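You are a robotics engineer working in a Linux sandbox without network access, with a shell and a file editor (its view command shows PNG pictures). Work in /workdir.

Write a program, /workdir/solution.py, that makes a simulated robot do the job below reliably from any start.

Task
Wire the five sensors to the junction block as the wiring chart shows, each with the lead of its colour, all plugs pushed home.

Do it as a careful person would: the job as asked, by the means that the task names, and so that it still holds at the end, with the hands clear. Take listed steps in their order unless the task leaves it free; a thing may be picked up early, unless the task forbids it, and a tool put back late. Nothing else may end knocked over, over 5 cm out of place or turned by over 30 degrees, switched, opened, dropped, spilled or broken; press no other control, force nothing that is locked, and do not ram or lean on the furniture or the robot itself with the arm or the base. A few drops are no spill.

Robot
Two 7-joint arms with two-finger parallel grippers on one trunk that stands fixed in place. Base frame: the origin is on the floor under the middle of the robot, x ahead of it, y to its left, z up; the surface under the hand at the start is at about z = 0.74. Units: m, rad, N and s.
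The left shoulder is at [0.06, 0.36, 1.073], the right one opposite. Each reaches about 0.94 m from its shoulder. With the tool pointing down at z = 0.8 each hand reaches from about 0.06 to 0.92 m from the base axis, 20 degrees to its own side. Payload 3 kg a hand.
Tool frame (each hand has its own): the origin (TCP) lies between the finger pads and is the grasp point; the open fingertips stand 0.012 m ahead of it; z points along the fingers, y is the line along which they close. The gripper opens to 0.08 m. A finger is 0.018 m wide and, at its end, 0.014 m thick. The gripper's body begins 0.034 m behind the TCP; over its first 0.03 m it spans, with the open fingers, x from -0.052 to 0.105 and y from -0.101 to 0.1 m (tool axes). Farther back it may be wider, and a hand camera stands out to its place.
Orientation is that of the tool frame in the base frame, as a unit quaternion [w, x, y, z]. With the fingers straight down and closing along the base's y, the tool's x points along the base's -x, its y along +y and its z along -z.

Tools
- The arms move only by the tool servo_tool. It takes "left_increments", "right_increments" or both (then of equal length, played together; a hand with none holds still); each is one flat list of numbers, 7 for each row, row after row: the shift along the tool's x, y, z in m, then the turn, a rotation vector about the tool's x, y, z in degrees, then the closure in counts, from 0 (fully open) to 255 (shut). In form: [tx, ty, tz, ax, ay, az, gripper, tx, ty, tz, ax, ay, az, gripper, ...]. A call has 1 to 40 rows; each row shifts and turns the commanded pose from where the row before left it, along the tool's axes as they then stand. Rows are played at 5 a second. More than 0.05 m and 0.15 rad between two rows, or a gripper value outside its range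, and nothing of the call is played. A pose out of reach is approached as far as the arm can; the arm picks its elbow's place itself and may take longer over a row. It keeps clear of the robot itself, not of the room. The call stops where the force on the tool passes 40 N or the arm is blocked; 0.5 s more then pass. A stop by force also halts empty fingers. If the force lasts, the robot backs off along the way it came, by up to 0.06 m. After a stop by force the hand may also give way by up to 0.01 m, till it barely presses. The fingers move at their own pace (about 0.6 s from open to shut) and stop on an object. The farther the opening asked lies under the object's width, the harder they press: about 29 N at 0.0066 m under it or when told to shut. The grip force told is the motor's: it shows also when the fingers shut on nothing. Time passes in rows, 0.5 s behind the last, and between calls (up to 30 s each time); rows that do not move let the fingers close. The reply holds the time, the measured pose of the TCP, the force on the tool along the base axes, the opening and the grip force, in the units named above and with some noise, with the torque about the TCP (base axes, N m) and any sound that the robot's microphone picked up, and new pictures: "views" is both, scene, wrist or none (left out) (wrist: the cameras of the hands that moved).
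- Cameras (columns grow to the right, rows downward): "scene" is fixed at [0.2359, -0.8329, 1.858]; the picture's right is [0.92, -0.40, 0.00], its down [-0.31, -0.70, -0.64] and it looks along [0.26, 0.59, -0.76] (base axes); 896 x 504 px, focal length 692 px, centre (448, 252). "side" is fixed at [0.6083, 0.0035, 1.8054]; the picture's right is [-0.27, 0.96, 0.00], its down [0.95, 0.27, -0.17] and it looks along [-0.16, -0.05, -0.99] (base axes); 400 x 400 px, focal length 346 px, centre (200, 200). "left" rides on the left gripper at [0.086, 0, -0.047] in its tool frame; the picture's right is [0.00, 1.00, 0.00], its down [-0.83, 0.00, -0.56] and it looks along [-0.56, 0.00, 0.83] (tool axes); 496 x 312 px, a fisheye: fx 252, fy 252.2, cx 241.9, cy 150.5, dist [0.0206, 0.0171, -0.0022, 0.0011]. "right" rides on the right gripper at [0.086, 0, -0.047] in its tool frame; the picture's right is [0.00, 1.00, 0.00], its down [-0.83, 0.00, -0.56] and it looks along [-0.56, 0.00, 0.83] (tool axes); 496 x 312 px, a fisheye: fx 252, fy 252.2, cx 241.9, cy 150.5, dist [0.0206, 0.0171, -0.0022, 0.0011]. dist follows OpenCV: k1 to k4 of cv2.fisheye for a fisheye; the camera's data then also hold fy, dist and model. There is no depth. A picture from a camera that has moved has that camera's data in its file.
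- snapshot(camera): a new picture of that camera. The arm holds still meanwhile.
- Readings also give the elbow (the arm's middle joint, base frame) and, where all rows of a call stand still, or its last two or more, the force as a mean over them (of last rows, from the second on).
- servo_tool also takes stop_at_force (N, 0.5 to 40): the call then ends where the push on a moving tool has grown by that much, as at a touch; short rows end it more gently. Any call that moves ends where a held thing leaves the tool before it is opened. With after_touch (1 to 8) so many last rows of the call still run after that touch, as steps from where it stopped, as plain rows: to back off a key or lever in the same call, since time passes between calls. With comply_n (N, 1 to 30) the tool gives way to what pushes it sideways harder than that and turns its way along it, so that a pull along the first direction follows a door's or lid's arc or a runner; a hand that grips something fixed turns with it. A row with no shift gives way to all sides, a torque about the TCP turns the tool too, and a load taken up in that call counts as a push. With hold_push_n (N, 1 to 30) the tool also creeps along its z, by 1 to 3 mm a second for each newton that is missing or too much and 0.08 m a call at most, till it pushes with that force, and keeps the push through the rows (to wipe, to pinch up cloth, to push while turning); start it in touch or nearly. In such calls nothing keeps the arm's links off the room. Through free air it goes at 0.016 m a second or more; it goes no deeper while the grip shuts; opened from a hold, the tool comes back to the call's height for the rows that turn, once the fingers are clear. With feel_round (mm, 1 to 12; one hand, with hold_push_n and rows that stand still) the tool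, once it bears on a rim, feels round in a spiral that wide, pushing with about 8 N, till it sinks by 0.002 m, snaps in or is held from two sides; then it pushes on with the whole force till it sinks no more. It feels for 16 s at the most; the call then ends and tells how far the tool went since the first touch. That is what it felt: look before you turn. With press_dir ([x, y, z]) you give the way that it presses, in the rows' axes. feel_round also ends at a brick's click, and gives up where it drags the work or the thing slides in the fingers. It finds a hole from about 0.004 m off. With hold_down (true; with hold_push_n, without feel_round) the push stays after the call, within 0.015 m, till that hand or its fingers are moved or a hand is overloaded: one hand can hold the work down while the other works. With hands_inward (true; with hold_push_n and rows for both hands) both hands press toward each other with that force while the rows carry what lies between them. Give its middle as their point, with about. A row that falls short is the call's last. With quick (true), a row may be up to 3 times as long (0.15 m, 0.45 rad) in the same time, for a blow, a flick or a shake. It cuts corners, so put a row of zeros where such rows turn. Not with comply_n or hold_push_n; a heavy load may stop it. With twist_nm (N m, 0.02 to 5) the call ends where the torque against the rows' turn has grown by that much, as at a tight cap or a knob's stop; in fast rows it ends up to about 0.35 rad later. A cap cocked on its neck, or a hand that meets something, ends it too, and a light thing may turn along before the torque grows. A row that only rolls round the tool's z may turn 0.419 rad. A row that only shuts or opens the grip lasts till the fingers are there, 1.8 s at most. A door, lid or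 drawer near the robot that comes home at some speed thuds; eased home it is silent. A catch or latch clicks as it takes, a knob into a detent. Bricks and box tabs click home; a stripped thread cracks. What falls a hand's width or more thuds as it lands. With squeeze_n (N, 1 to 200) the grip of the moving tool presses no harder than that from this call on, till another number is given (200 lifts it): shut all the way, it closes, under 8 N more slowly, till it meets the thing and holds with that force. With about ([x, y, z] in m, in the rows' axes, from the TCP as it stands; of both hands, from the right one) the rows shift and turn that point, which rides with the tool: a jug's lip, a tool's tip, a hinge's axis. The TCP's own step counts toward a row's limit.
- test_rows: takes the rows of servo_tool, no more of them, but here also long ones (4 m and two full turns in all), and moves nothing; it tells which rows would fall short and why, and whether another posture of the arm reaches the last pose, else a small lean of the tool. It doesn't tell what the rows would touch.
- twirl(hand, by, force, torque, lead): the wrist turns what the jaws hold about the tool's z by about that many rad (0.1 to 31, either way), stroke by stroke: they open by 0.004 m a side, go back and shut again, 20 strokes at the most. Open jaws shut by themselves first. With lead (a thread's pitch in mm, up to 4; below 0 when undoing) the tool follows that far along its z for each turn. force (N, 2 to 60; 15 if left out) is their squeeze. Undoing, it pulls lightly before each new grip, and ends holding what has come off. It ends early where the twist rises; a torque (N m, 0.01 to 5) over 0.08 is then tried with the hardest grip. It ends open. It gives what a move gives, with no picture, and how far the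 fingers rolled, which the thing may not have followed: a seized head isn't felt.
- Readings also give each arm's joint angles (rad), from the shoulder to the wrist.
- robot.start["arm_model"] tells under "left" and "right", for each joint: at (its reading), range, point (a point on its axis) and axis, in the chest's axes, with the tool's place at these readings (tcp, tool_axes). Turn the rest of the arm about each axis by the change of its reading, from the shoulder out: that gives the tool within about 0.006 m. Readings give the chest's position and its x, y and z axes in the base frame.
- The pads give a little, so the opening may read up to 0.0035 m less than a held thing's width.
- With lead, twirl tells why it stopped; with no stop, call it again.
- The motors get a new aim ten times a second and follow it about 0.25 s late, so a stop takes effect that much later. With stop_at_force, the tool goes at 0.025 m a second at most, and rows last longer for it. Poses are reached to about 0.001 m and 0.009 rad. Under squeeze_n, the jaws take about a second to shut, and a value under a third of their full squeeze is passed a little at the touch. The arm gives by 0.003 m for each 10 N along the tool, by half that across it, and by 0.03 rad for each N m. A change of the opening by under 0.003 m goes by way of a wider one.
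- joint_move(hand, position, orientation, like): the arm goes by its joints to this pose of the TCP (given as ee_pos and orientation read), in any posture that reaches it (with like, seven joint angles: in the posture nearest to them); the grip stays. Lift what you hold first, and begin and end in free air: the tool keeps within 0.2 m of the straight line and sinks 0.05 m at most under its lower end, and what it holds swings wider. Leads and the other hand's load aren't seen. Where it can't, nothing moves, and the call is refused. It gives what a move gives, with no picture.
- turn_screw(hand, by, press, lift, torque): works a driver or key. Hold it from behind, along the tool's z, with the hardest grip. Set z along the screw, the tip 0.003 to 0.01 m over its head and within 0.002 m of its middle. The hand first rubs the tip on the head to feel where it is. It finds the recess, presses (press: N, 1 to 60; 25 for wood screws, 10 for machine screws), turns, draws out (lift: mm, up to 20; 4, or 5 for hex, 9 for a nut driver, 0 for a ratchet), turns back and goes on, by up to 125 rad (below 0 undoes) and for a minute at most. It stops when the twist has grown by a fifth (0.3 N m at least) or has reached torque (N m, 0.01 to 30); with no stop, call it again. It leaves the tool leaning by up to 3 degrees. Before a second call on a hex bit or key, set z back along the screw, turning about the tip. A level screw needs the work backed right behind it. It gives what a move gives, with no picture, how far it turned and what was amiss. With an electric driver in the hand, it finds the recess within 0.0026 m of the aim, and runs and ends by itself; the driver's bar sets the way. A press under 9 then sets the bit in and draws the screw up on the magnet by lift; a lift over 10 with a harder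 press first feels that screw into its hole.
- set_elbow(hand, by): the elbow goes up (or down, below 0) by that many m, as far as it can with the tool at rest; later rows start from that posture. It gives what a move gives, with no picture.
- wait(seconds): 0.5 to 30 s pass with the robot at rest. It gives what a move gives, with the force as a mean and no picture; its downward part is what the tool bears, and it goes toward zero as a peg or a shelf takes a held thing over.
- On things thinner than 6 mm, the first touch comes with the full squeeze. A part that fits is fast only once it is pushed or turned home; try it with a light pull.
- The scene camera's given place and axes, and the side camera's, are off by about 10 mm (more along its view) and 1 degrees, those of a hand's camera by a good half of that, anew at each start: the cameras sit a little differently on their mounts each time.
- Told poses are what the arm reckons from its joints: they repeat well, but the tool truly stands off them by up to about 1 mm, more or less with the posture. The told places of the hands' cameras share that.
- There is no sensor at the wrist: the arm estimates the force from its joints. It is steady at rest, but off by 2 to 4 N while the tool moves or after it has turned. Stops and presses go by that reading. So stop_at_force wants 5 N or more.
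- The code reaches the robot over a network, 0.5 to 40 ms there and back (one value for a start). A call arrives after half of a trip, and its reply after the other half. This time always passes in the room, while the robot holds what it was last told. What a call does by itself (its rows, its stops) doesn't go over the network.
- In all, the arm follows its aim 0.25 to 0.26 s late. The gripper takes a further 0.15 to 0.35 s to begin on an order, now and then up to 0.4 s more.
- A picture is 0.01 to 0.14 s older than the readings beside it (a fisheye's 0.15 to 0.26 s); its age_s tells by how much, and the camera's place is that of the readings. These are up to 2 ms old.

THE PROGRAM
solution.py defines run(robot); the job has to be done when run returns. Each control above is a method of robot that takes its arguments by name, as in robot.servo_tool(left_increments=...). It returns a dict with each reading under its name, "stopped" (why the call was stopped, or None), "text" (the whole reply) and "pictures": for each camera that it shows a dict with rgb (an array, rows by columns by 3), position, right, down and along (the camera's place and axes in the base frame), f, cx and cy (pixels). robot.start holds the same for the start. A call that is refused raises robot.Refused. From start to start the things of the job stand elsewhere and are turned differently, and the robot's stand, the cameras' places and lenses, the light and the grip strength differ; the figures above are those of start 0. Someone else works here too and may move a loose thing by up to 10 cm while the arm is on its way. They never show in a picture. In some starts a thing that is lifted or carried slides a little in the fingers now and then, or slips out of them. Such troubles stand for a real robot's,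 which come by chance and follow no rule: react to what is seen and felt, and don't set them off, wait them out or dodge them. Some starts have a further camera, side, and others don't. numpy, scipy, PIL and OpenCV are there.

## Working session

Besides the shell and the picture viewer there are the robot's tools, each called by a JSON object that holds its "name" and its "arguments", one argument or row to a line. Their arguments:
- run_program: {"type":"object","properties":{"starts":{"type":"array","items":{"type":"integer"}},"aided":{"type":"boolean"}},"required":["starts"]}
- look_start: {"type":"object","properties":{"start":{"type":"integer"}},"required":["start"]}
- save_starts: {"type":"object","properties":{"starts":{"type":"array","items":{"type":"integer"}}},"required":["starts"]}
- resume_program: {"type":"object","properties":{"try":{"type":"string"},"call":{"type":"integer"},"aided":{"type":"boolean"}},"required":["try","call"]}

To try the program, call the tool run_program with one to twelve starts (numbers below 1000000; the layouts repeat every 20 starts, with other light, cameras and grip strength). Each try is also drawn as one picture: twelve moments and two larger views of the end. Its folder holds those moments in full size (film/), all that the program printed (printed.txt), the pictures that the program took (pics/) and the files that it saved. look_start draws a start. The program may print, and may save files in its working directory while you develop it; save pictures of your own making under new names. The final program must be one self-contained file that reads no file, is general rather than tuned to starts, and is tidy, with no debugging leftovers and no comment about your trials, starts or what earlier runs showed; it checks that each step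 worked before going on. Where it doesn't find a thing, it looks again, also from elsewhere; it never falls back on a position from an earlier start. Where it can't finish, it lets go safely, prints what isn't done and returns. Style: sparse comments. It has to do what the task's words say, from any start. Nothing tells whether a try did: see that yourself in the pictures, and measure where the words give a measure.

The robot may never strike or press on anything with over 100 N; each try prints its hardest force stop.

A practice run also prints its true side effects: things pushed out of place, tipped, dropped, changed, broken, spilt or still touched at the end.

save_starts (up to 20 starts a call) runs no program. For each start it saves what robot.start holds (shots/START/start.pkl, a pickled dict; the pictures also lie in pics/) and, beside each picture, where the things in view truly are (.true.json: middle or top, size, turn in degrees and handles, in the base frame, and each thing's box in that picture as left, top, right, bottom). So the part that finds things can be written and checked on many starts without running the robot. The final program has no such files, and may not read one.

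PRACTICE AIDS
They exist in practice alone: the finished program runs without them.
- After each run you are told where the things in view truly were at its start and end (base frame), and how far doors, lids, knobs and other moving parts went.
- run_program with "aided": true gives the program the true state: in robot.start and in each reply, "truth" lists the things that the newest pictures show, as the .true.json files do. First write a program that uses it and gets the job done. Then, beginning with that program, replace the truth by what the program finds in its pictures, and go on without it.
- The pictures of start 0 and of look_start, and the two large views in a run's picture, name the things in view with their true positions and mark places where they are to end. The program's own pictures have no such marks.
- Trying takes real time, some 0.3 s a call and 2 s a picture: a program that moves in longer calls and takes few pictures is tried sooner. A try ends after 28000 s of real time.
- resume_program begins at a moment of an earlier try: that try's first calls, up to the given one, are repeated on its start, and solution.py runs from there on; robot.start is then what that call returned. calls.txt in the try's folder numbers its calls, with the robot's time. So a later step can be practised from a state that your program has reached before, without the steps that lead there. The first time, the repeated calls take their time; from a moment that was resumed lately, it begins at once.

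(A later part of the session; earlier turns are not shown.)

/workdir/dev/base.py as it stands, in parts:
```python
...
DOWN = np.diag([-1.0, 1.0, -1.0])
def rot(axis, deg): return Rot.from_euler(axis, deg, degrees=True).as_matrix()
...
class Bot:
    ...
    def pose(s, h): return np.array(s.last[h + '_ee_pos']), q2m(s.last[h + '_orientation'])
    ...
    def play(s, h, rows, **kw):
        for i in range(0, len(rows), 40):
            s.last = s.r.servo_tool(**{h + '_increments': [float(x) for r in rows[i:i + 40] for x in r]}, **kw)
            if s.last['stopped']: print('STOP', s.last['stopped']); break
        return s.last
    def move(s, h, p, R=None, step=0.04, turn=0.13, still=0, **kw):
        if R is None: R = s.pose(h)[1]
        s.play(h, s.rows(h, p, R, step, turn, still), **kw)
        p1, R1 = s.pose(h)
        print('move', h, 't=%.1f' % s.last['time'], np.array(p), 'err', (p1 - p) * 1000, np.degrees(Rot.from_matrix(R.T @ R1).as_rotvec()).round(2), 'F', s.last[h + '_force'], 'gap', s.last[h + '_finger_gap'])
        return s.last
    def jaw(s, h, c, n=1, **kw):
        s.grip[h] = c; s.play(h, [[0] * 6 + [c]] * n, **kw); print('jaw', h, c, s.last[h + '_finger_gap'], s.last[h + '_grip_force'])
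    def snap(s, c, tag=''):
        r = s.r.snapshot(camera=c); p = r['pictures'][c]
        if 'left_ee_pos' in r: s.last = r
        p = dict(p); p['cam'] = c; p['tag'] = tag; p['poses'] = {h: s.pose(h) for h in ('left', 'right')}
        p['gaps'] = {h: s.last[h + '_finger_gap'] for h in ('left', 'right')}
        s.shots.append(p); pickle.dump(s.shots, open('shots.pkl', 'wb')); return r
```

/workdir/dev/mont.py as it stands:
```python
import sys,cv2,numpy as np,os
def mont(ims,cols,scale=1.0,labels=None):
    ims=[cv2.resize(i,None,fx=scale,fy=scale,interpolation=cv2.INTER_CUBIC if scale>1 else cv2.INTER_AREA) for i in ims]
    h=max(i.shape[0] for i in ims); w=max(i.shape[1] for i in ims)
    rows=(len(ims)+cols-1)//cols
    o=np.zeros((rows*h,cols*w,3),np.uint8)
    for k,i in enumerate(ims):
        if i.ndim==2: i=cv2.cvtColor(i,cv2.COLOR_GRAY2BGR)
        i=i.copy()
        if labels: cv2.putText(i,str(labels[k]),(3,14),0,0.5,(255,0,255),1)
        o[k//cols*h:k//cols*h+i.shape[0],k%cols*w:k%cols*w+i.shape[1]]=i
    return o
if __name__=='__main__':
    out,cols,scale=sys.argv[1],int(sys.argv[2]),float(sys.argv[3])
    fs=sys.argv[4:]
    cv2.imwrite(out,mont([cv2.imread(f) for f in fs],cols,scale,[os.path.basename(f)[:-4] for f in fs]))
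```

View /workdir/v/a.jpg

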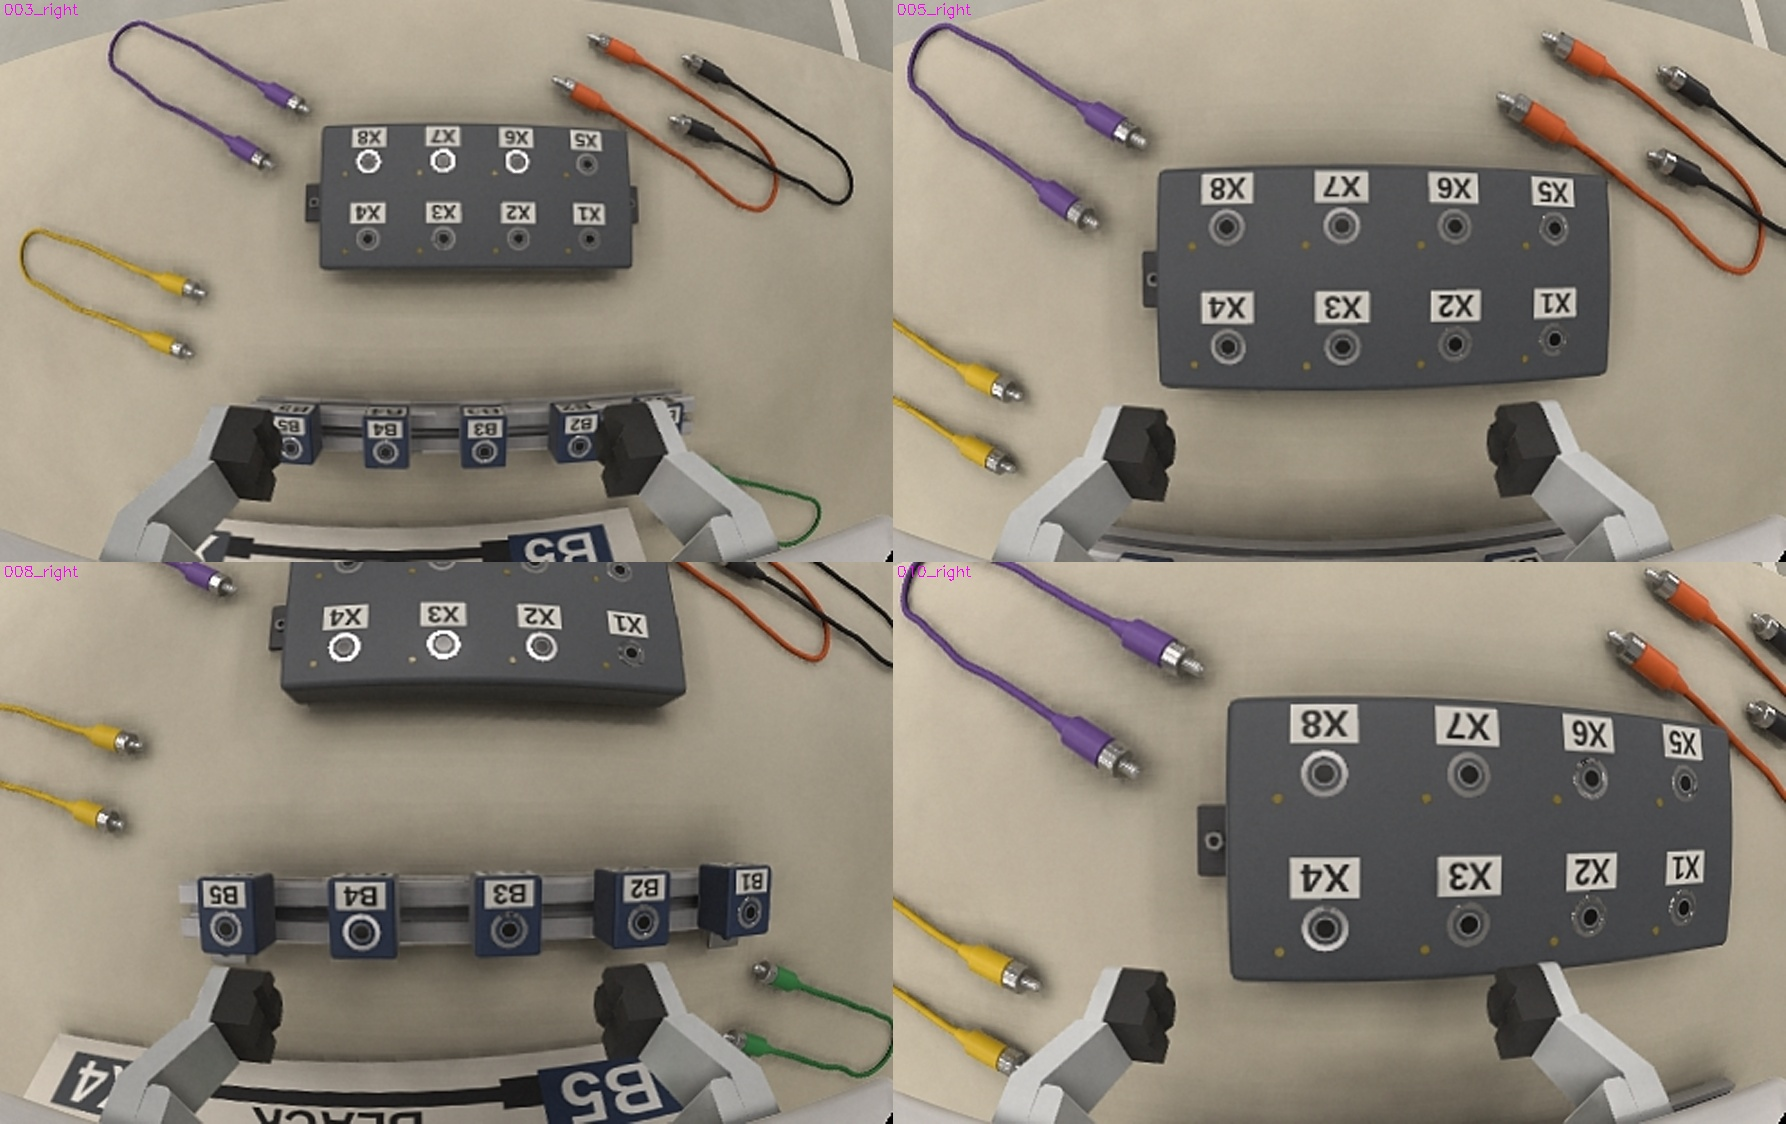

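View /workdir/v/b.jpg

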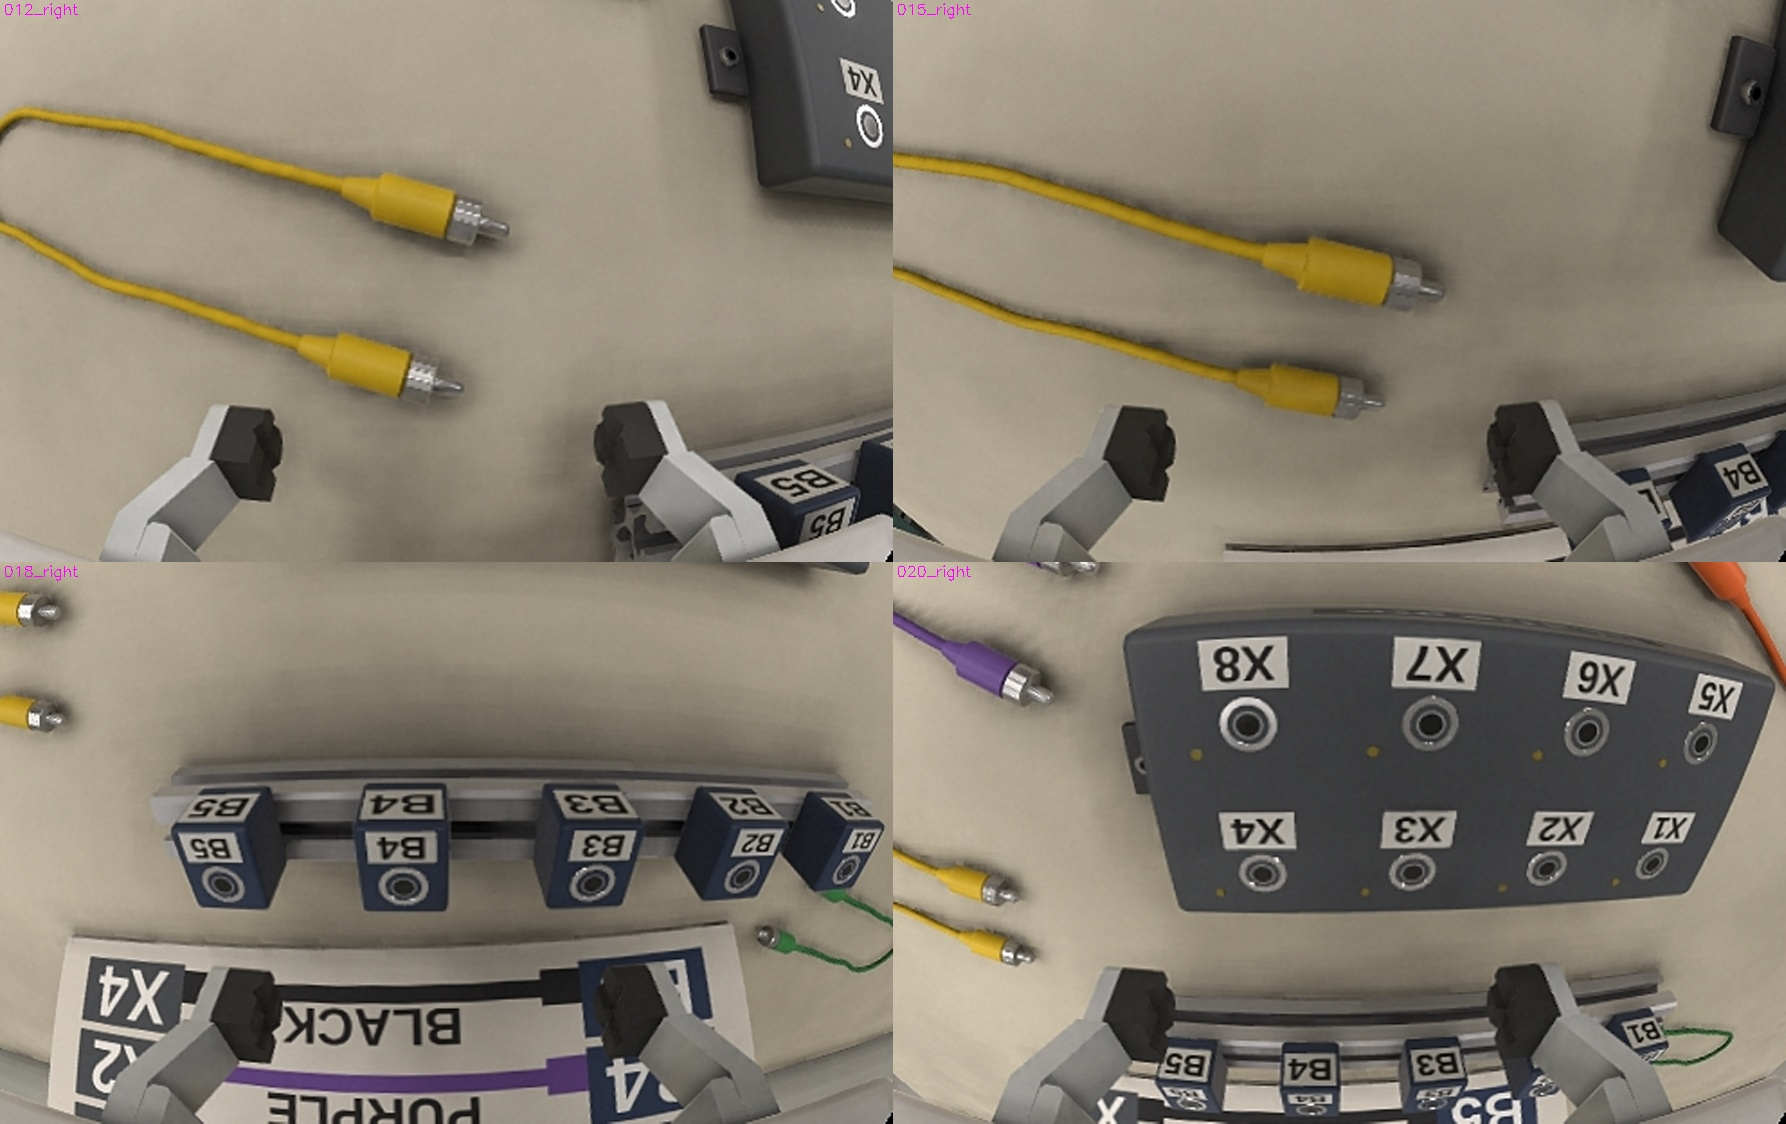

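View /workdir/v/c.jpg

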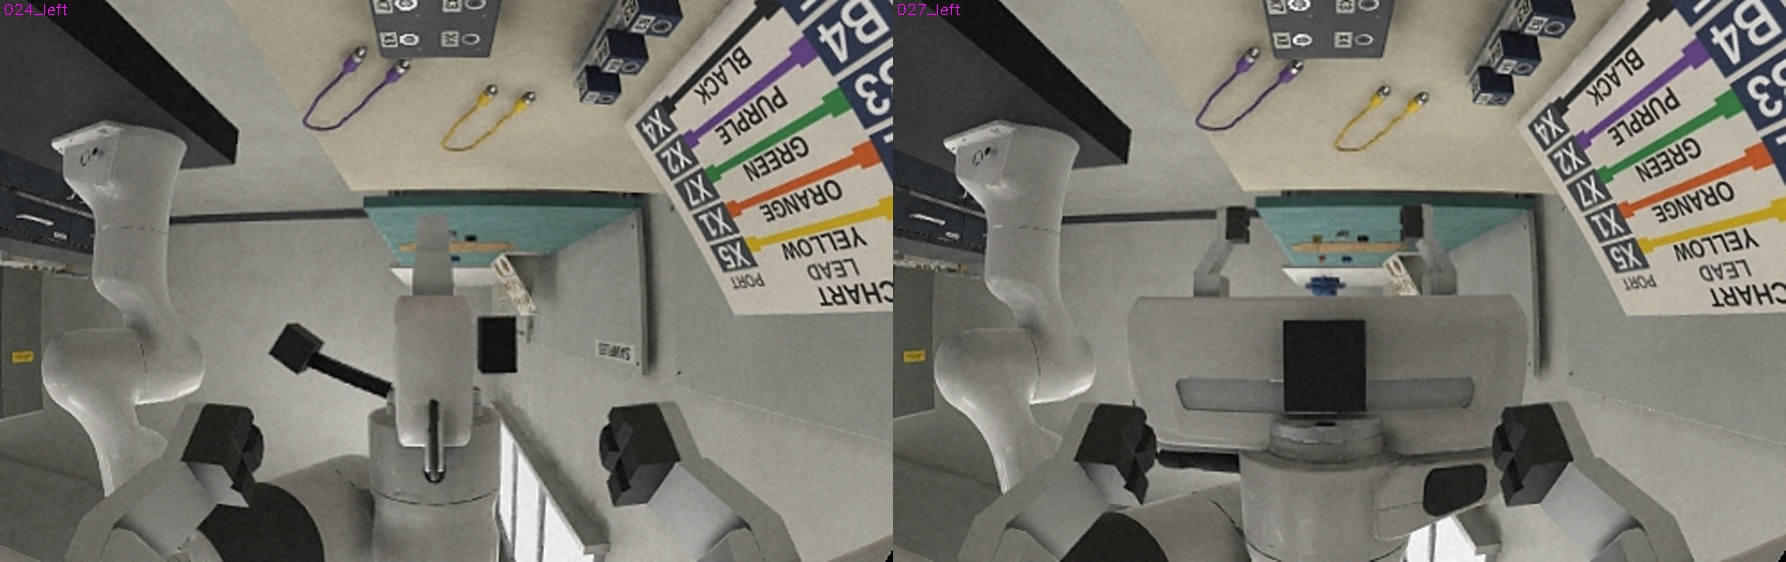

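```bash
cd /workdir && cat > dev/cam.py <<'EOF'
import numpy as np, cv2
def project(p, X):
    X = np.asarray(X, float); d = X - p['position']
    c = np.stack([d @ p['right'], d @ p['down'], d @ p['along']], -1)
    if p.get('model') == 'fisheye':
        r = np.hypot(c[..., 0], c[..., 1]) + 1e-12; th = np.arctan2(r, c[..., 2]); k = p['dist']; t2 = th * th
        s = th * (1 + t2 * (k[0] + t2 * (k[1] + t2 * (k[2] + t2 * k[3])))) / r
    else: s = 1 / c[..., 2]
    return np.stack([p['cx'] + p['f'] * s * c[..., 0], p['cy'] + p.get('fy', p['f']) * s * c[..., 1]], -1)
def ortho(p, o, u, v, ur, vr, res, grid=0.01):
    a = np.arange(ur[0], ur[1], res); b = np.arange(vr[0], vr[1], res)
    X = np.asarray(o) + a[None, :, None] * np.asarray(u) + b[:, None, None] * np.asarray(v)
    m = project(p, X).astype(np.float32)
    im = cv2.remap(p['rgb'][:, :, ::-1], m[..., 0], m[..., 1], cv2.INTER_CUBIC)
    if grid:
        ov = im.copy()
        for g in np.arange(np.ceil(ur[0] / grid), ur[1] / grid):
            x = int(round((g * grid - ur[0]) / res)); cv2.line(ov, (x, 0), (x, im.shape[0]), (0, 255, 0) if g else (0,0,255), 1); cv2.putText(im, '%d' % round(g * grid * 1000), (x + 1, 10), 0, 0.35, (255, 0, 255), 1)
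        for g in np.arange(np.ceil(vr[0] / grid), vr[1] / grid):
            y = int(round((g * grid - vr[0]) / res)); cv2.line(ov, (0, y), (im.shape[1], y), (0, 255, 0) if g else (0,0,255), 1); cv2.putText(im, '%d' % round(g * grid * 1000), (1, y - 1), 0, 0.35, (255, 0, 255), 1)
        im = cv2.addWeighted(im, 0.75, ov, 0.25, 0)
    return im
EOF
cat > /tmp/a.py <<'EOF'
import sys; sys.path.insert(0,'/workdir/dev')
from cam import *; from mont import mont
import pickle
S=pickle.load(open('/workdir/runs/002_start0/shots.pkl','rb'))
p=S[8]; o,R=p['poses']['right']
a=ortho(p,o,R[:,0],R[:,2],(-0.09,0.13),(-0.16,0.03),0.0003)
p=S[10]; o,R=p['poses']['right']
b=ortho(p,o,R[:,1],R[:,2],(-0.13,0.13),(-0.16,0.03),0.0003)
cv2.imwrite('/workdir/v/a.jpg',np.hstack([a,b]))
p=S[4]
ims=[]
for c,yaw in (([0.563,-0.273,0.747],161-90),([0.609,-0.286,0.747],76)):
  u=np.array([np.cos(np.radians(yaw)),np.sin(np.radians(yaw)),0]); v=np.array([u[1],-u[0],0])
  ims.append(ortho(p,c,u,v,(-0.04,0.04),(-0.02,0.02),0.0001,0.005))
cv2.imwrite('/workdir/v/b.jpg',np.hstack(ims))
EOF
python3 /tmp/a.py
```

```text
(no output)
```

View /workdir/v/a.jpg

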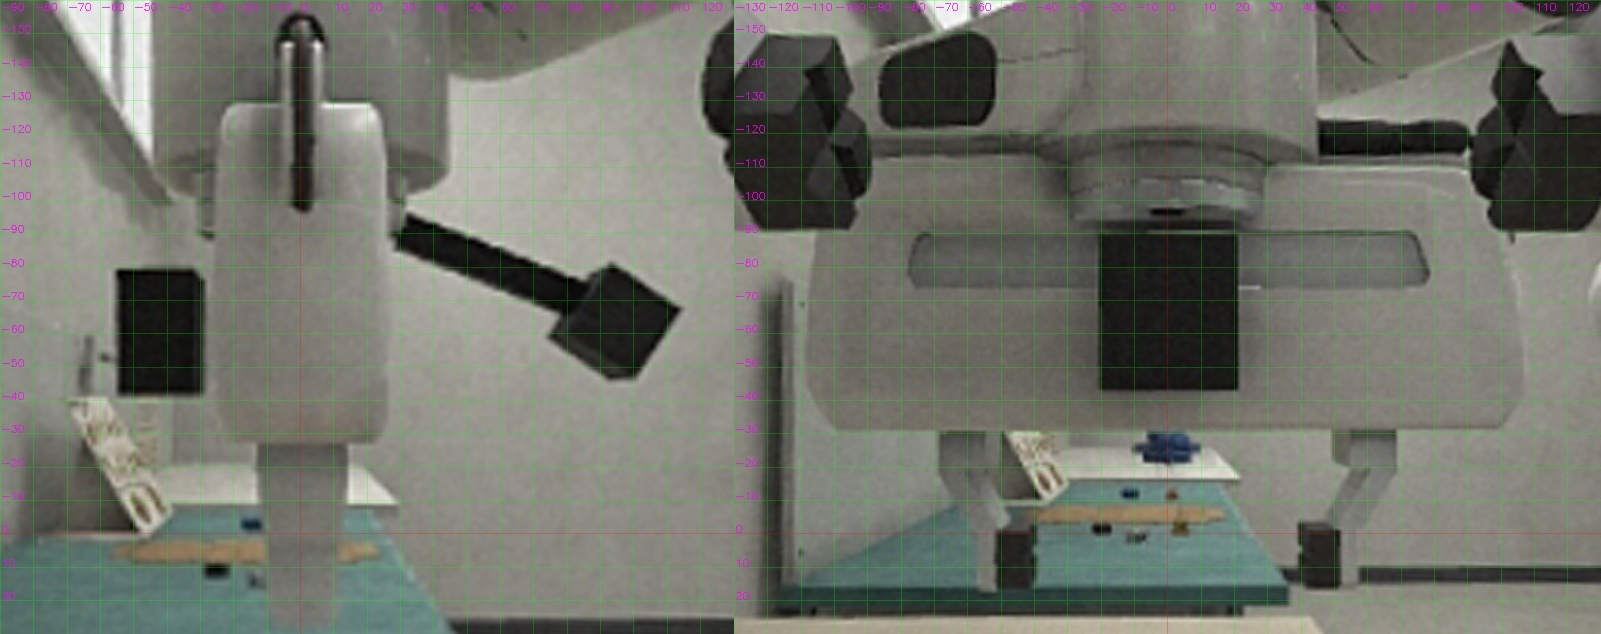

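View /workdir/v/b.jpg

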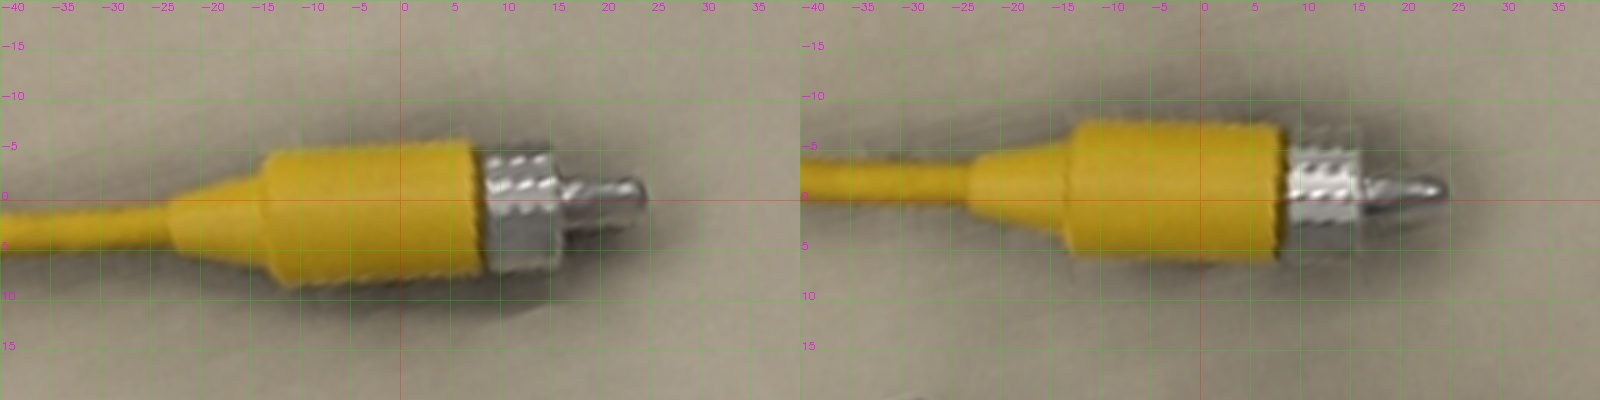

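```bash
cd /workdir && cat > /tmp/a.py <<'EOF'
import sys; sys.path.insert(0,'/workdir/dev')
from cam import *; from mont import mont
import pickle
from scipy.optimize import least_squares
from scipy.spatial.transform import Rotation as Rot
np.set_printoptions(suppress=True,precision=4)
S=pickle.load(open('/workdir/runs/002_start0/shots.pkl','rb'))
W,H=893,562
obs={0:{'X8':(368,160),'X7':(442,160),'X6':(516,161),'X5':(587,164),'X4':(367,239),'X3':(443,238),'X2':(518,238),'X1':(589,238),'B5':(290,447),'B4':(386,452),'B3':(484,452),'B2':(579,447)},
1:{'X8':(1226,227),'X7':(1342,225),'X6':(1455,226),'X5':(1554,228),'X4':(1228,347),'X3':(1342,347),'X2':(1455,344),'X1':(1554,339)},
2:{'X4':(344,646),'X3':(443,644),'X2':(541,646),'X1':(632,652),'B5':(226,928),'B4':(361,931),'B3':(509,929),'B2':(643,921),'B1':(750,912)},
3:{'X8':(1324,773),'X7':(1468,774),'X6':(1590,778),'X5':(1685,783),'X4':(1324,928),'X3':(1468,924),'X2':(1589,916),'X1':(1683,907)},
6:{'B5':(222,884),'B4':(403,886),'B3':(592,883),'B2':(742,875),'B1':(846,868)},
7:{'X8':(1248,723),'X7':(1431,723),'X6':(1587,732),'X5':(1701,743),'X4':(1262,873),'X3':(1412,871),'X2':(1546,868),'X1':(1652,863)}}
names=['X%d'%i for i in range(1,9)]+['B%d'%i for i in range(1,6)]
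def fix(p,e):
    A=np.stack([p['right'],p['down'],p['along']],1); A2=A@Rot.from_rotvec(e[3:6]).as_matrix()
    q=dict(p); q['position']=p['position']+A@e[:3]; q['right'],q['down'],q['along']=A2.T; return q
def res(x):
    e=x[:6]; P=dict(zip(names,x[6:].reshape(-1,3))); r=[]
    for i,o in obs.items():
        q=fix(S[i],e)
        for n,(u,v) in o.items(): r+=list(project(q,P[n])-((np.array([u%W,v%H])+.5)/1.8-.5))
    return np.array(r+list(e[:3]/0.005*.3)+list(e[3:]/0.01*.3))
x0=np.r_[np.zeros(6),np.tile([0.55,-0.08,0.77],13)]
r=least_squares(res,x0); print(np.std(r.fun),r.x[:3]*1000,np.degrees(r.x[3:6]))
for n,p in zip(names,r.x[6:].reshape(-1,3)): print(n,p)
for p in S[:8]:
    o,R=p['poses']['right']; print(R.T@(p['position']-o), R.T@p['along'],R.T@p['right'],p['age_s'])
e=r.x[:6]
a=ortho(fix(S[1],e),[0.5,-0.08,r.x[8]],[0,-1,0],[-1,0,0],(-0.15,0.15),(-0.07,0.06),0.0002)
b=ortho(fix(S[2],e),[0.66,-0.08,r.x[-1]],[0,-1,0],[-1,0,0],(-0.16,0.14),(-0.04,0.04),0.0002)
cv2.imwrite('/workdir/v/a.jpg',np.vstack([b[:,:1500],a[:,:1500]]))
EOF
python3 /tmp/a.py
```

```text
0.25074268413324136 [-0.4814  0.6131 -5.9774] [0.2658 0.905  0.3805]
X1 [0.5317 0.0236 0.7727]
X2 [ 0.532  -0.0244  0.7725]
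X3 [ 0.5322 -0.0721  0.7721]
X4 [ 0.5322 -0.1198  0.7723]
X5 [0.4822 0.0234 0.773 ]
X6 [ 0.4823 -0.0246  0.773 ]
X7 [ 0.4823 -0.0722  0.7729]
X8 [ 0.4825 -0.1197  0.7729]
B1 [0.6618 0.0734 0.7968]
B2 [0.6615 0.0119 0.7977]
B3 [ 0.6616 -0.0482  0.7981]
B4 [ 0.6613 -0.1076  0.7983]
B5 [ 0.6615 -0.1668  0.7981]
[ 0.0851 -0.0001 -0.0483] [-0.5632  0.0008  0.8263] [ 0.001   1.     -0.0004] 0.196
[ 0.0852  0.0004 -0.0487] [-0.562   0.      0.8271] [0.0007 1.     0.0005] 0.194
[ 0.0851  0.0001 -0.0484] [-0.5625  0.0006  0.8268] [0.0015 1.     0.0003] 0.201
[ 0.0853  0.0003 -0.0482] [-0.5627  0.0005  0.8267] [ 0.0006  1.     -0.0002] 0.199
[ 0.0852  0.0004 -0.0482] [-0.5625 -0.0001  0.8268] [-0.0001  1.      0.0001] 0.213
[ 0.0848  0.0005 -0.0476] [-0.5628  0.0001  0.8265] [0.0003 0.9999 0.0002] 0.197
[ 0.0844  0.0005 -0.0481] [-0.5625  0.0005  0.8269] [0.0013 1.     0.0003] 0.216
[ 0.0849  0.0002 -0.0475] [-0.5614 -0.0002  0.8275] [0.0005 1.     0.0005] 0.19
```

View /workdir/v/a.jpg

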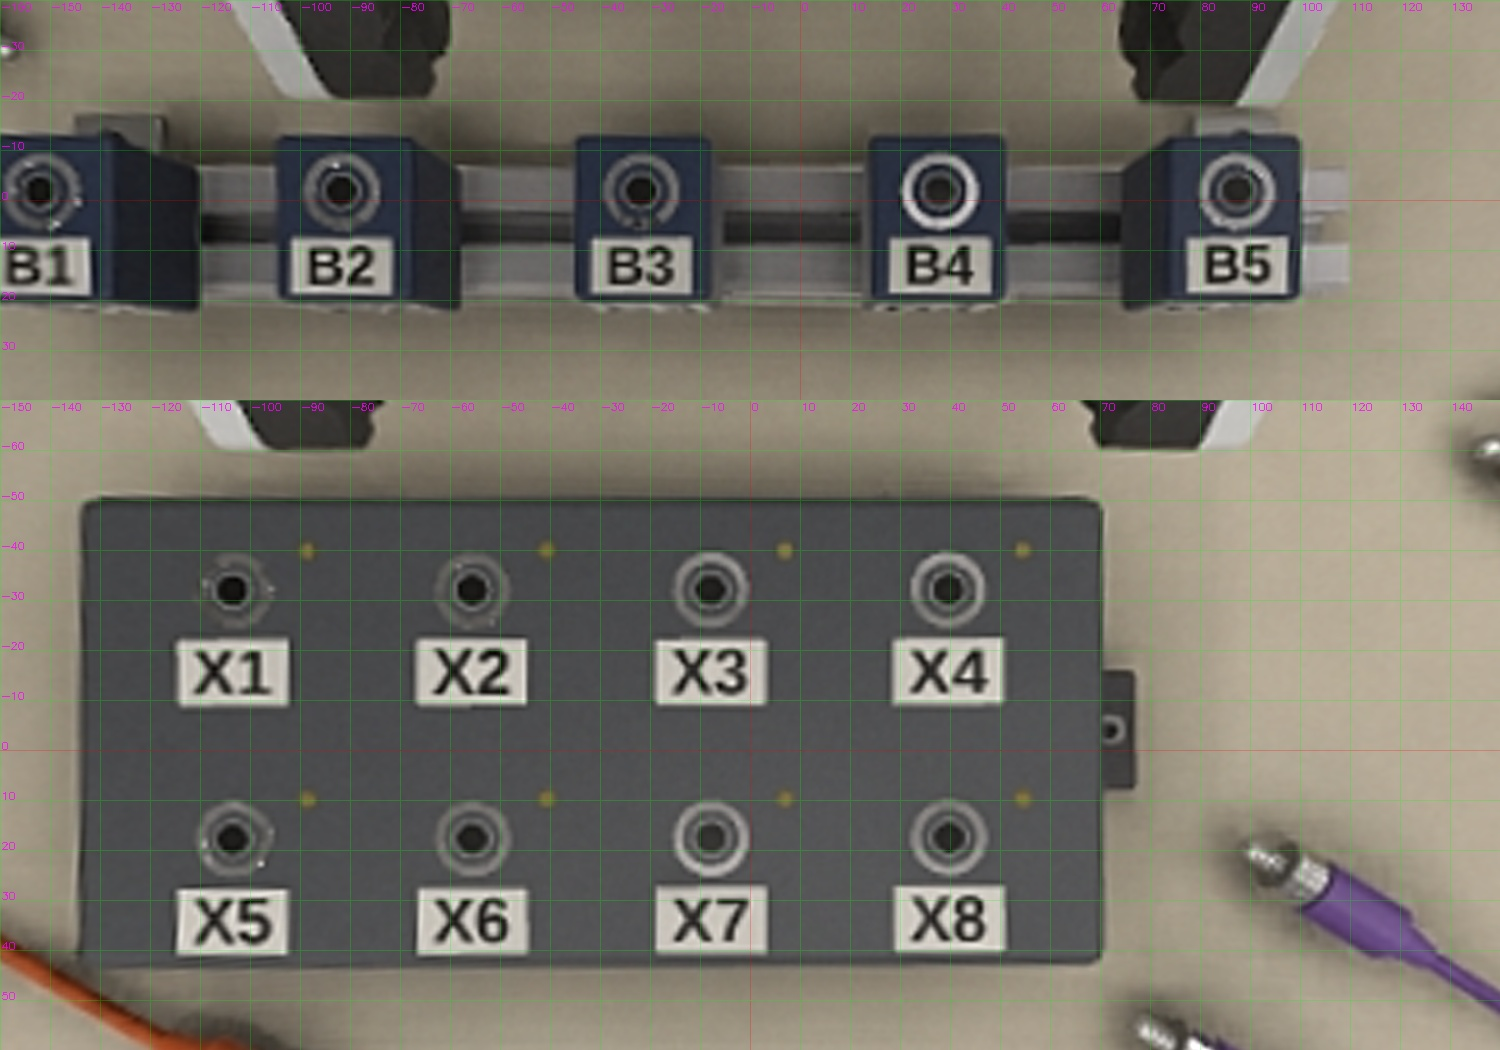

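```bash
cd /workdir && cat >> dev/base.py <<'EOF'
Z = np.array([0, 0, 1.0])
def tilted(yaw, t):
    d = np.array([np.cos(np.radians(yaw)), np.sin(np.radians(yaw)), 0]); t = np.radians(t)
    z = -Z * np.cos(t) + d * np.sin(t); x = d * np.cos(t) + Z * np.sin(t)
    return np.stack([x, np.cross(z, x), z], 1)
EOF
cat dev/base.py > solution.py; cat >> solution.py <<'EOF'
def run(robot):
    b = Bot(robot); h='right'
    b.move('left', [0.45, 0.35, 1.05], DOWN)
    c=np.array([0.609,-0.286,0.747]); yaw=76; d=tilted(yaw,0)[:,0]
    R=tilted(yaw,45)
    p=c-0.005*d+Z*0.010
    b.grip[h]=150
    b.move(h,p+Z*0.12,R); b.move(h,p+Z*0.03,R,still=1); b.snap(h)
    b.move(h,p+Z*0.003,R,still=1)
    b.move(h,p-Z*0.010,R,step=0.001,stop_at_force=6); print(b.last['text'])
    b.snap(h);b.snap('scene')
    q=b.pose(h)[0]; p[2]=q[2]+0.001
    b.move(h,p,R,still=2)
    b.jaw(h,255,3); b.snap(h)
    p0,R0=b.pose(h); tip=R0.T@(c+0.025*d-p0); print('tip in tool',tip)
    b.move(h,p+Z*0.08,R,still=1); b.snap(h); b.snap('scene')
    R2=tilted(180,-45)
    S=np.array([0.6613,-0.1076,0.798])
    b.move(h,S+Z*0.04-R2@tip,R2,still=1); b.snap(h); b.snap('scene'); print(b.last['text'])
    b.move(h,S+Z*0.005-R2@tip,R2,still=1); b.snap(h); b.snap('scene')
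    Rl = rot('z', -90) @ DOWN @ rot('y', -25)
    b.move('left', np.array([0.64, 0.2, 1.0]), Rl)
    b.move('left', np.array([0.64, 0.2, 0.85]) - Rl @ np.array([0.086,0,-0.047]), Rl, still=1); b.snap('left')
EOF
```

```text
(no output)
```

{"name": "run_program", "arguments": {
  "starts": [0],
  "aided": true
}}

```text
start 0: the program ran to its end; ended at 24 s after 23 calls; force stops 0; side effects: sw yellow lead b is still touched; picture: runs/003_start0/film.png
truly, at the start (base frame, m): yellow lead middle [0.555, -0.387, 0.743]; yellow plug middle [0.563, -0.273, 0.747], turned 161.0 degrees; yellow plug middle [0.609, -0.286, 0.747], turned -14.0 degrees; orange lead middle [0.451, 0.145, 0.743]; orange plug middle [0.38, 0.063, 0.747], turned 156.0 degrees; orange plug middle [0.422, 0.03, 0.747], turned 151.0 degrees; green lead middle [0.785, 0.236, 0.743]; green plug middle [0.719, 0.142, 0.747], turned 153.0 degrees; green plug middle [0.763, 0.123, 0.747], turned 143.0 degrees; purple lead middle [0.385, -0.298, 0.743]; purple plug middle [0.424, -0.191, 0.747], turned 145.0 degrees; purple plug middle [0.465, -0.216, 0.747], turned -30.0 degrees; black lead middle [0.45, 0.242, 0.745]; black plug middle [0.386, 0.146, 0.747], turned 159.0 degrees; black plug middle [0.441, 0.127, 0.747], turned 172.0 degrees; wiring chart middle [0.848, -0.131, 0.873], turned -88.0 degrees
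truly, at the end (base frame, m): yellow lead middle [0.678, -0.188, 0.822]; yellow plug middle [0.549, -0.213, 0.75], turned 85.0 degrees; yellow plug middle [0.661, -0.109, 0.829], turned 2.0 degrees; orange lead middle [0.451, 0.145, 0.743]; orange plug middle [0.38, 0.063, 0.747], turned 156.0 degrees; orange plug middle [0.422, 0.03, 0.747], turned 151.0 degrees; green lead middle [0.785, 0.236, 0.743]; green plug middle [0.719, 0.142, 0.747], turned 153.0 degrees; green plug middle [0.763, 0.123, 0.747], turned 143.0 degrees; purple lead middle [0.385, -0.298, 0.743]; purple plug middle [0.424, -0.191, 0.747], turned 145.0 degrees; purple plug middle [0.465, -0.216, 0.747], turned -30.0 degrees; black lead middle [0.45, 0.242, 0.745]; black plug middle [0.386, 0.146, 0.747], turned 159.0 degrees; black plug middle [0.441, 0.127, 0.747], turned 172.0 degrees; wiring chart middle [0.848, -0.131, 0.873], turned -88.0 degrees
1.0501]
left_orientation: [0.0, 0.0, 1.0, 0.0]
left_force: [0.8, 0.6, 0.9]
left_wrist_torque: [0.0, 0.05, 0.07]
left_finger_gap: 0.0801
left_grip_force: 0.0
left_joint angles: [0.052, -0.459, -0.024, 2.595, -0.014, 1.005, 0.037]
left_elbow: [-0.006, 0.3649, 1.3929]
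right_ee_pos: [0.6077, -0.2916, 0.7552]
right_orientation: [-0.235, 0.729, 0.569, 0.3]
right_force: [-1.0, -0.2, 2.3]
right_wrist_torque: [-0.08, 0.0, 0.05]
right_finger_gap: 0.0333
right_grip_force: 0.0
right_joint angles: [-0.031, 0.642, 0.009, 2.103, 1.379, 0.771, 0.569]
right_elbow: [0.315, -0.3671, 1.2772]
right joints allow a turn about the tool's z of: [1.396, -4.189]
chest position: [0.0002, 0.0001, 1.0731]
chest axes: [[1.0, 0.0, 0.0], [0.0, 1.0, 0.0], [0.0, 0.0, 1.0]]
stopped in row 9 (right hand): the force on the tool changed by as much as was asked; the commanded pose now lies on the row's line, as far along as the tool got
move right t=10.9 [ 0.6078 -0.2909  0.7562] err [ 0.3096  0.1515 -0.3   ] [-0.01  0.32 -0.1 ] F [-2.5, -0.9, 2.0] gap 0.0333
jaw right 255 0.0127 29.3
tip in tool [ 0.0147 -0.0003  0.0274]
move right t=13.8 [ 0.6078 -0.2909  0.8362] err [-0.2904  0.4515  0.1   ] [ 0.09 -0.11 -0.26] F [-0.4, -1.5, -0.9] gap 0.0127
move right t=18.1 [ 0.6523 -0.1073  0.8678] err [ 0.4687  1.0345 -0.3251] [ 0.19 -0.03  0.17] F [-1.8, 0.5, -3.5] gap 0.0127
time: 18.1
left_ee_pos: [0.4501, 0.35, 1.0501]
left_orientation: [0.0, 0.0, 1.0, 0.0]
left_force: [1.2, -0.2, 0.0]
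left_wrist_torque: [-0.1, 0.11, 0.01]
left_finger_gap: 0.0801
left_grip_force: 0.1
left_joint angles: [0.052, -0.459, -0.024, 2.595, -0.014, 1.005, 0.037]
left_elbow: [-0.0061, 0.366, 1.3931]
right_ee_pos: [0.6528, -0.1063, 0.8675]
right_orientation: [0.383, 0.002, 0.924, -0.001]
right_force: [-1.8, 0.5, -3.5]
right_wrist_torque: [0.2, -0.48, -0.26]
right_finger_gap: 0.0127
right_grip_force: 29.1
right_joint angles: [1.117, 0.702, -0.595, 2.213, 0.459, -0.321, 0.281]
right_elbow: [0.214, -0.15, 1.2699]
right joints allow a turn about the tool's z of: [2.793, -5.76]
chest position: [0.0001, 0.0001, 1.0731]
chest axes: [[1.0, 0.0, 0.0001], [0.0, 1.0, 0.0], [-0.0001, 0.0, 1.0]]
move right t=19.1 [ 0.6523 -0.1073  0.8328] err [-0.6313 -0.5655  0.1749] [-0.19 -0.03 -0.17] F [-1.8, 1.9, -2.0] gap 0.0127
move left t=22.3 [0.64 0.2  1.  ] err [ 0.1 -0.5  0.2] [-0.15  0.09  0.45] F [1.3, 2.0, -3.9] gap 0.0801
move left t=24.0 [0.64   0.1022 0.8437] err [-1.1    -0.8945 -0.4487] [ 0.1  -0.08 -0.69] F [2.3, 2.0, -4.2] gap 0.0801
```

```bash
cd /workdir; r=runs/003_start0; head -8 $r/printed.txt;  python3 dev/mont.py v/a.jpg 3 1.2 $(ls $r/pics/*right.png | tail -5) $(ls $r/pics/*left.png | tail -1); python3 dev/mont.py v/b.jpg 2 0.9 $(ls $r/pics/*scene.png | tail -4)
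```

```text
move left t=1.7 [0.45 0.35 1.05] err [0.  0.1 0.4] [ 0.   -0.11  0.  ] F [0.8, 0.2, 0.0] gap 0.0801
move right t=5.2 [ 0.6078 -0.2909  0.877 ] err [ 0.6096 -0.3485 -0.1   ] [-0.1   0.25  0.31] F [1.3, 1.5, 4.9] gap 0.0333
move right t=6.6 [ 0.6078 -0.2909  0.787 ] err [-0.1904 -0.6485 -0.5   ] [-0.01 -0.09 -0.02] F [0.0, -0.9, 3.8] gap 0.0333
move right t=7.5 [ 0.6078 -0.2909  0.76  ] err [-0.4904 -0.7485  0.8   ] [ 0.03 -0.21  0.07] F [0.6, -0.5, 3.8] gap 0.0333
STOP stopped in row 9 (right hand): the force on the tool changed by as much as was asked; the commanded pose now lies on the row's line, as far along as the tool got
move right t=9.8 [ 0.6078 -0.2909  0.747 ] err [-0.0904 -0.7485  8.2   ] [ 0.03 -0.21  0.07] F [-1.0, -0.2, 2.3] gap 0.0333
time: 9.8
left_ee_pos: [0.4502, 0.3499, 1.0501]
```

View /workdir/v/a.jpg

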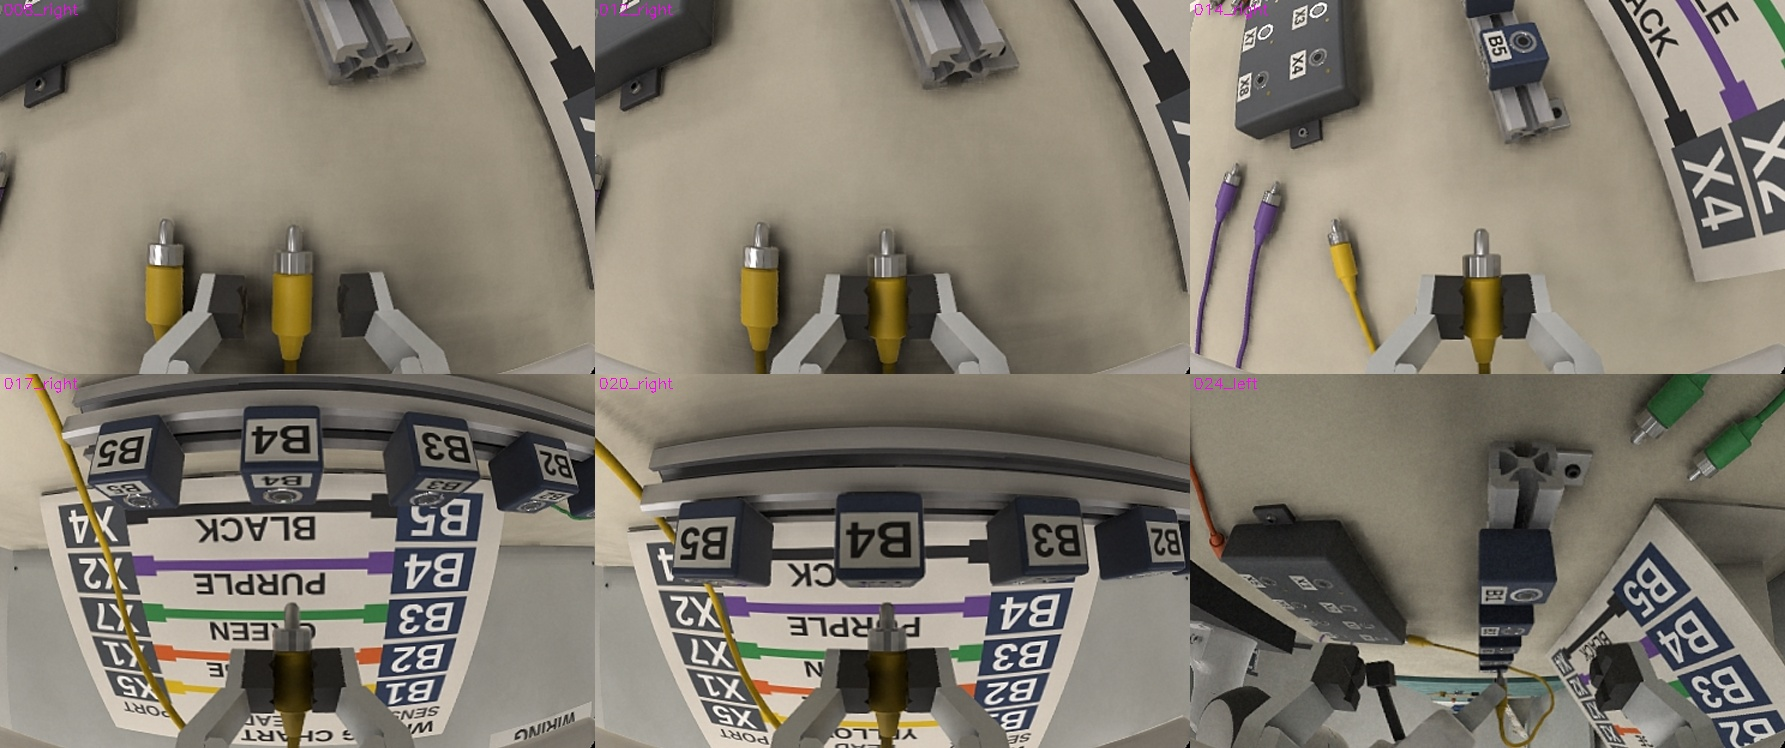

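View /workdir/runs/003_start0/film.png

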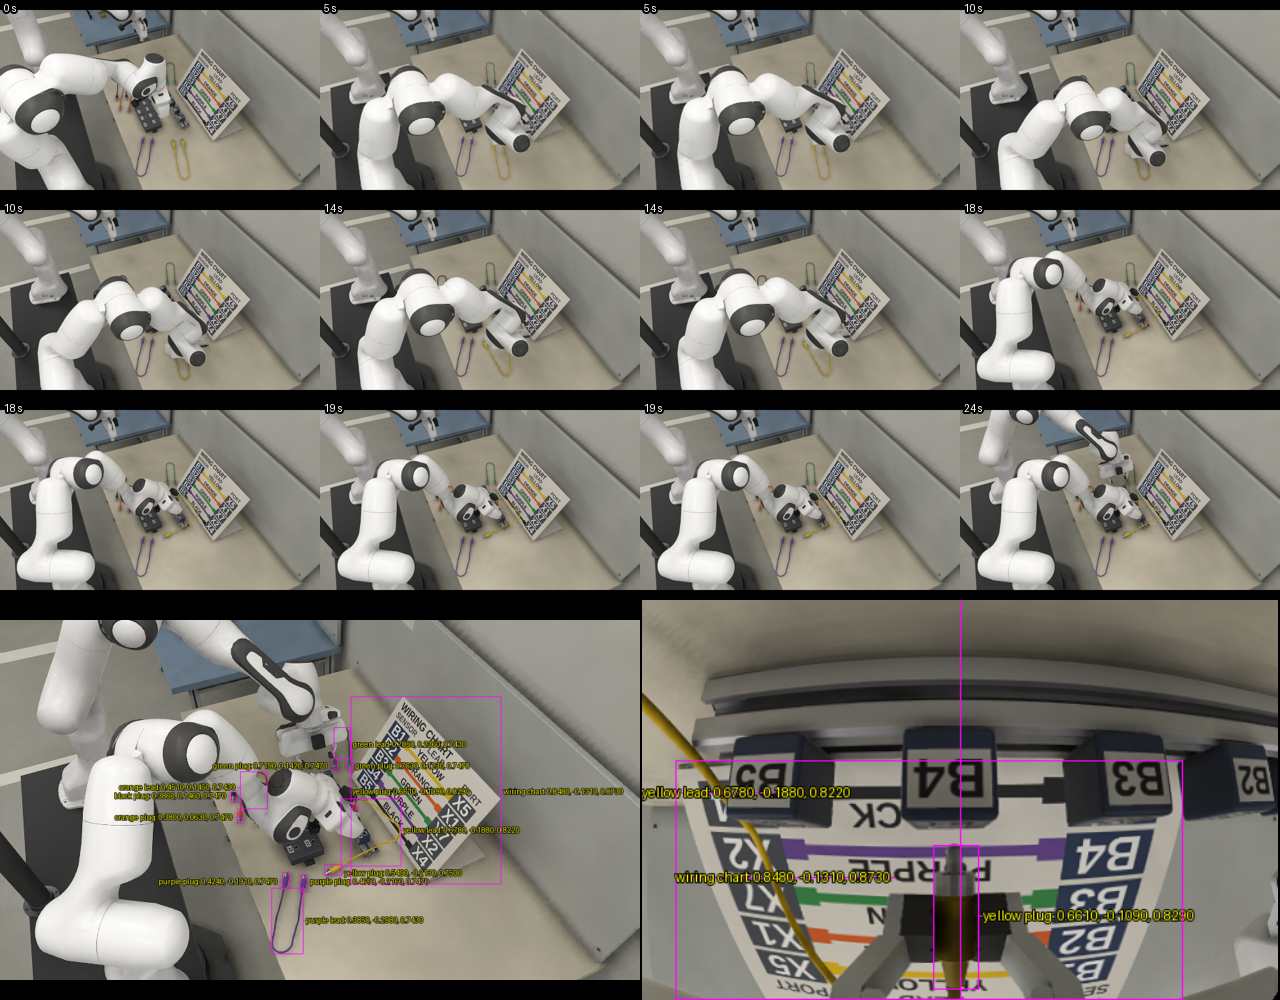

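```bash
cd /workdir && tail -8 runs/003_start0/calls.txt; cat dev/base.py > solution.py; cat >> solution.py <<'EOF'
def tr(r):
    print([ (t['centre'],t.get('tilt'),t.get('yaw')) for t in r.get('truth',[]) if t['name']=='yellow plug'] if isinstance(r.get('truth'),list) else r.get('truth'))
def run(robot):
    b = Bot(robot); h='right'; b.grip[h]=255
    p,R=b.pose(h)
    for i in range(20):
        dz=R.T@(-Z*0.001)
        r=b.play(h,[[*dz,0,0,0,255],[0]*6+[255],[0]*6+[255]])
        print(i,r['right_ee_pos'],r['right_force'],r['right_wrist_torque'],r['right_finger_gap'],[l for l in r['text'].split('\n') if not l.startswith(('left','right','chest','time'))])
        if r['right_force'][2]>18: break
    tr(b.snap(h)); print(r.keys())
    b.jaw(h,170,3); tr(b.snap(h))
    p,R=b.pose(h)
    b.move(h,p-0.04*R[:,2],R); tr(b.snap(h))
    b.move(h,p-0.15*R[:,2],R); tr(b.snap(h)); b.snap('left')
    b.move(h,[0.45,-0.3,1.05],DOWN); b.snap('left'); b.snap('side')
    b.last=robot.wait(seconds=10); tr(b.snap('left'))
EOF
```

```text
16 18.2 s snapshot
17 18.2 s snapshot
18 19.1 s servo_tool
19 19.1 s snapshot
20 19.1 s snapshot
21 22.3 s servo_tool
22 24.0 s servo_tool
23 24.0 s snapshot
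```

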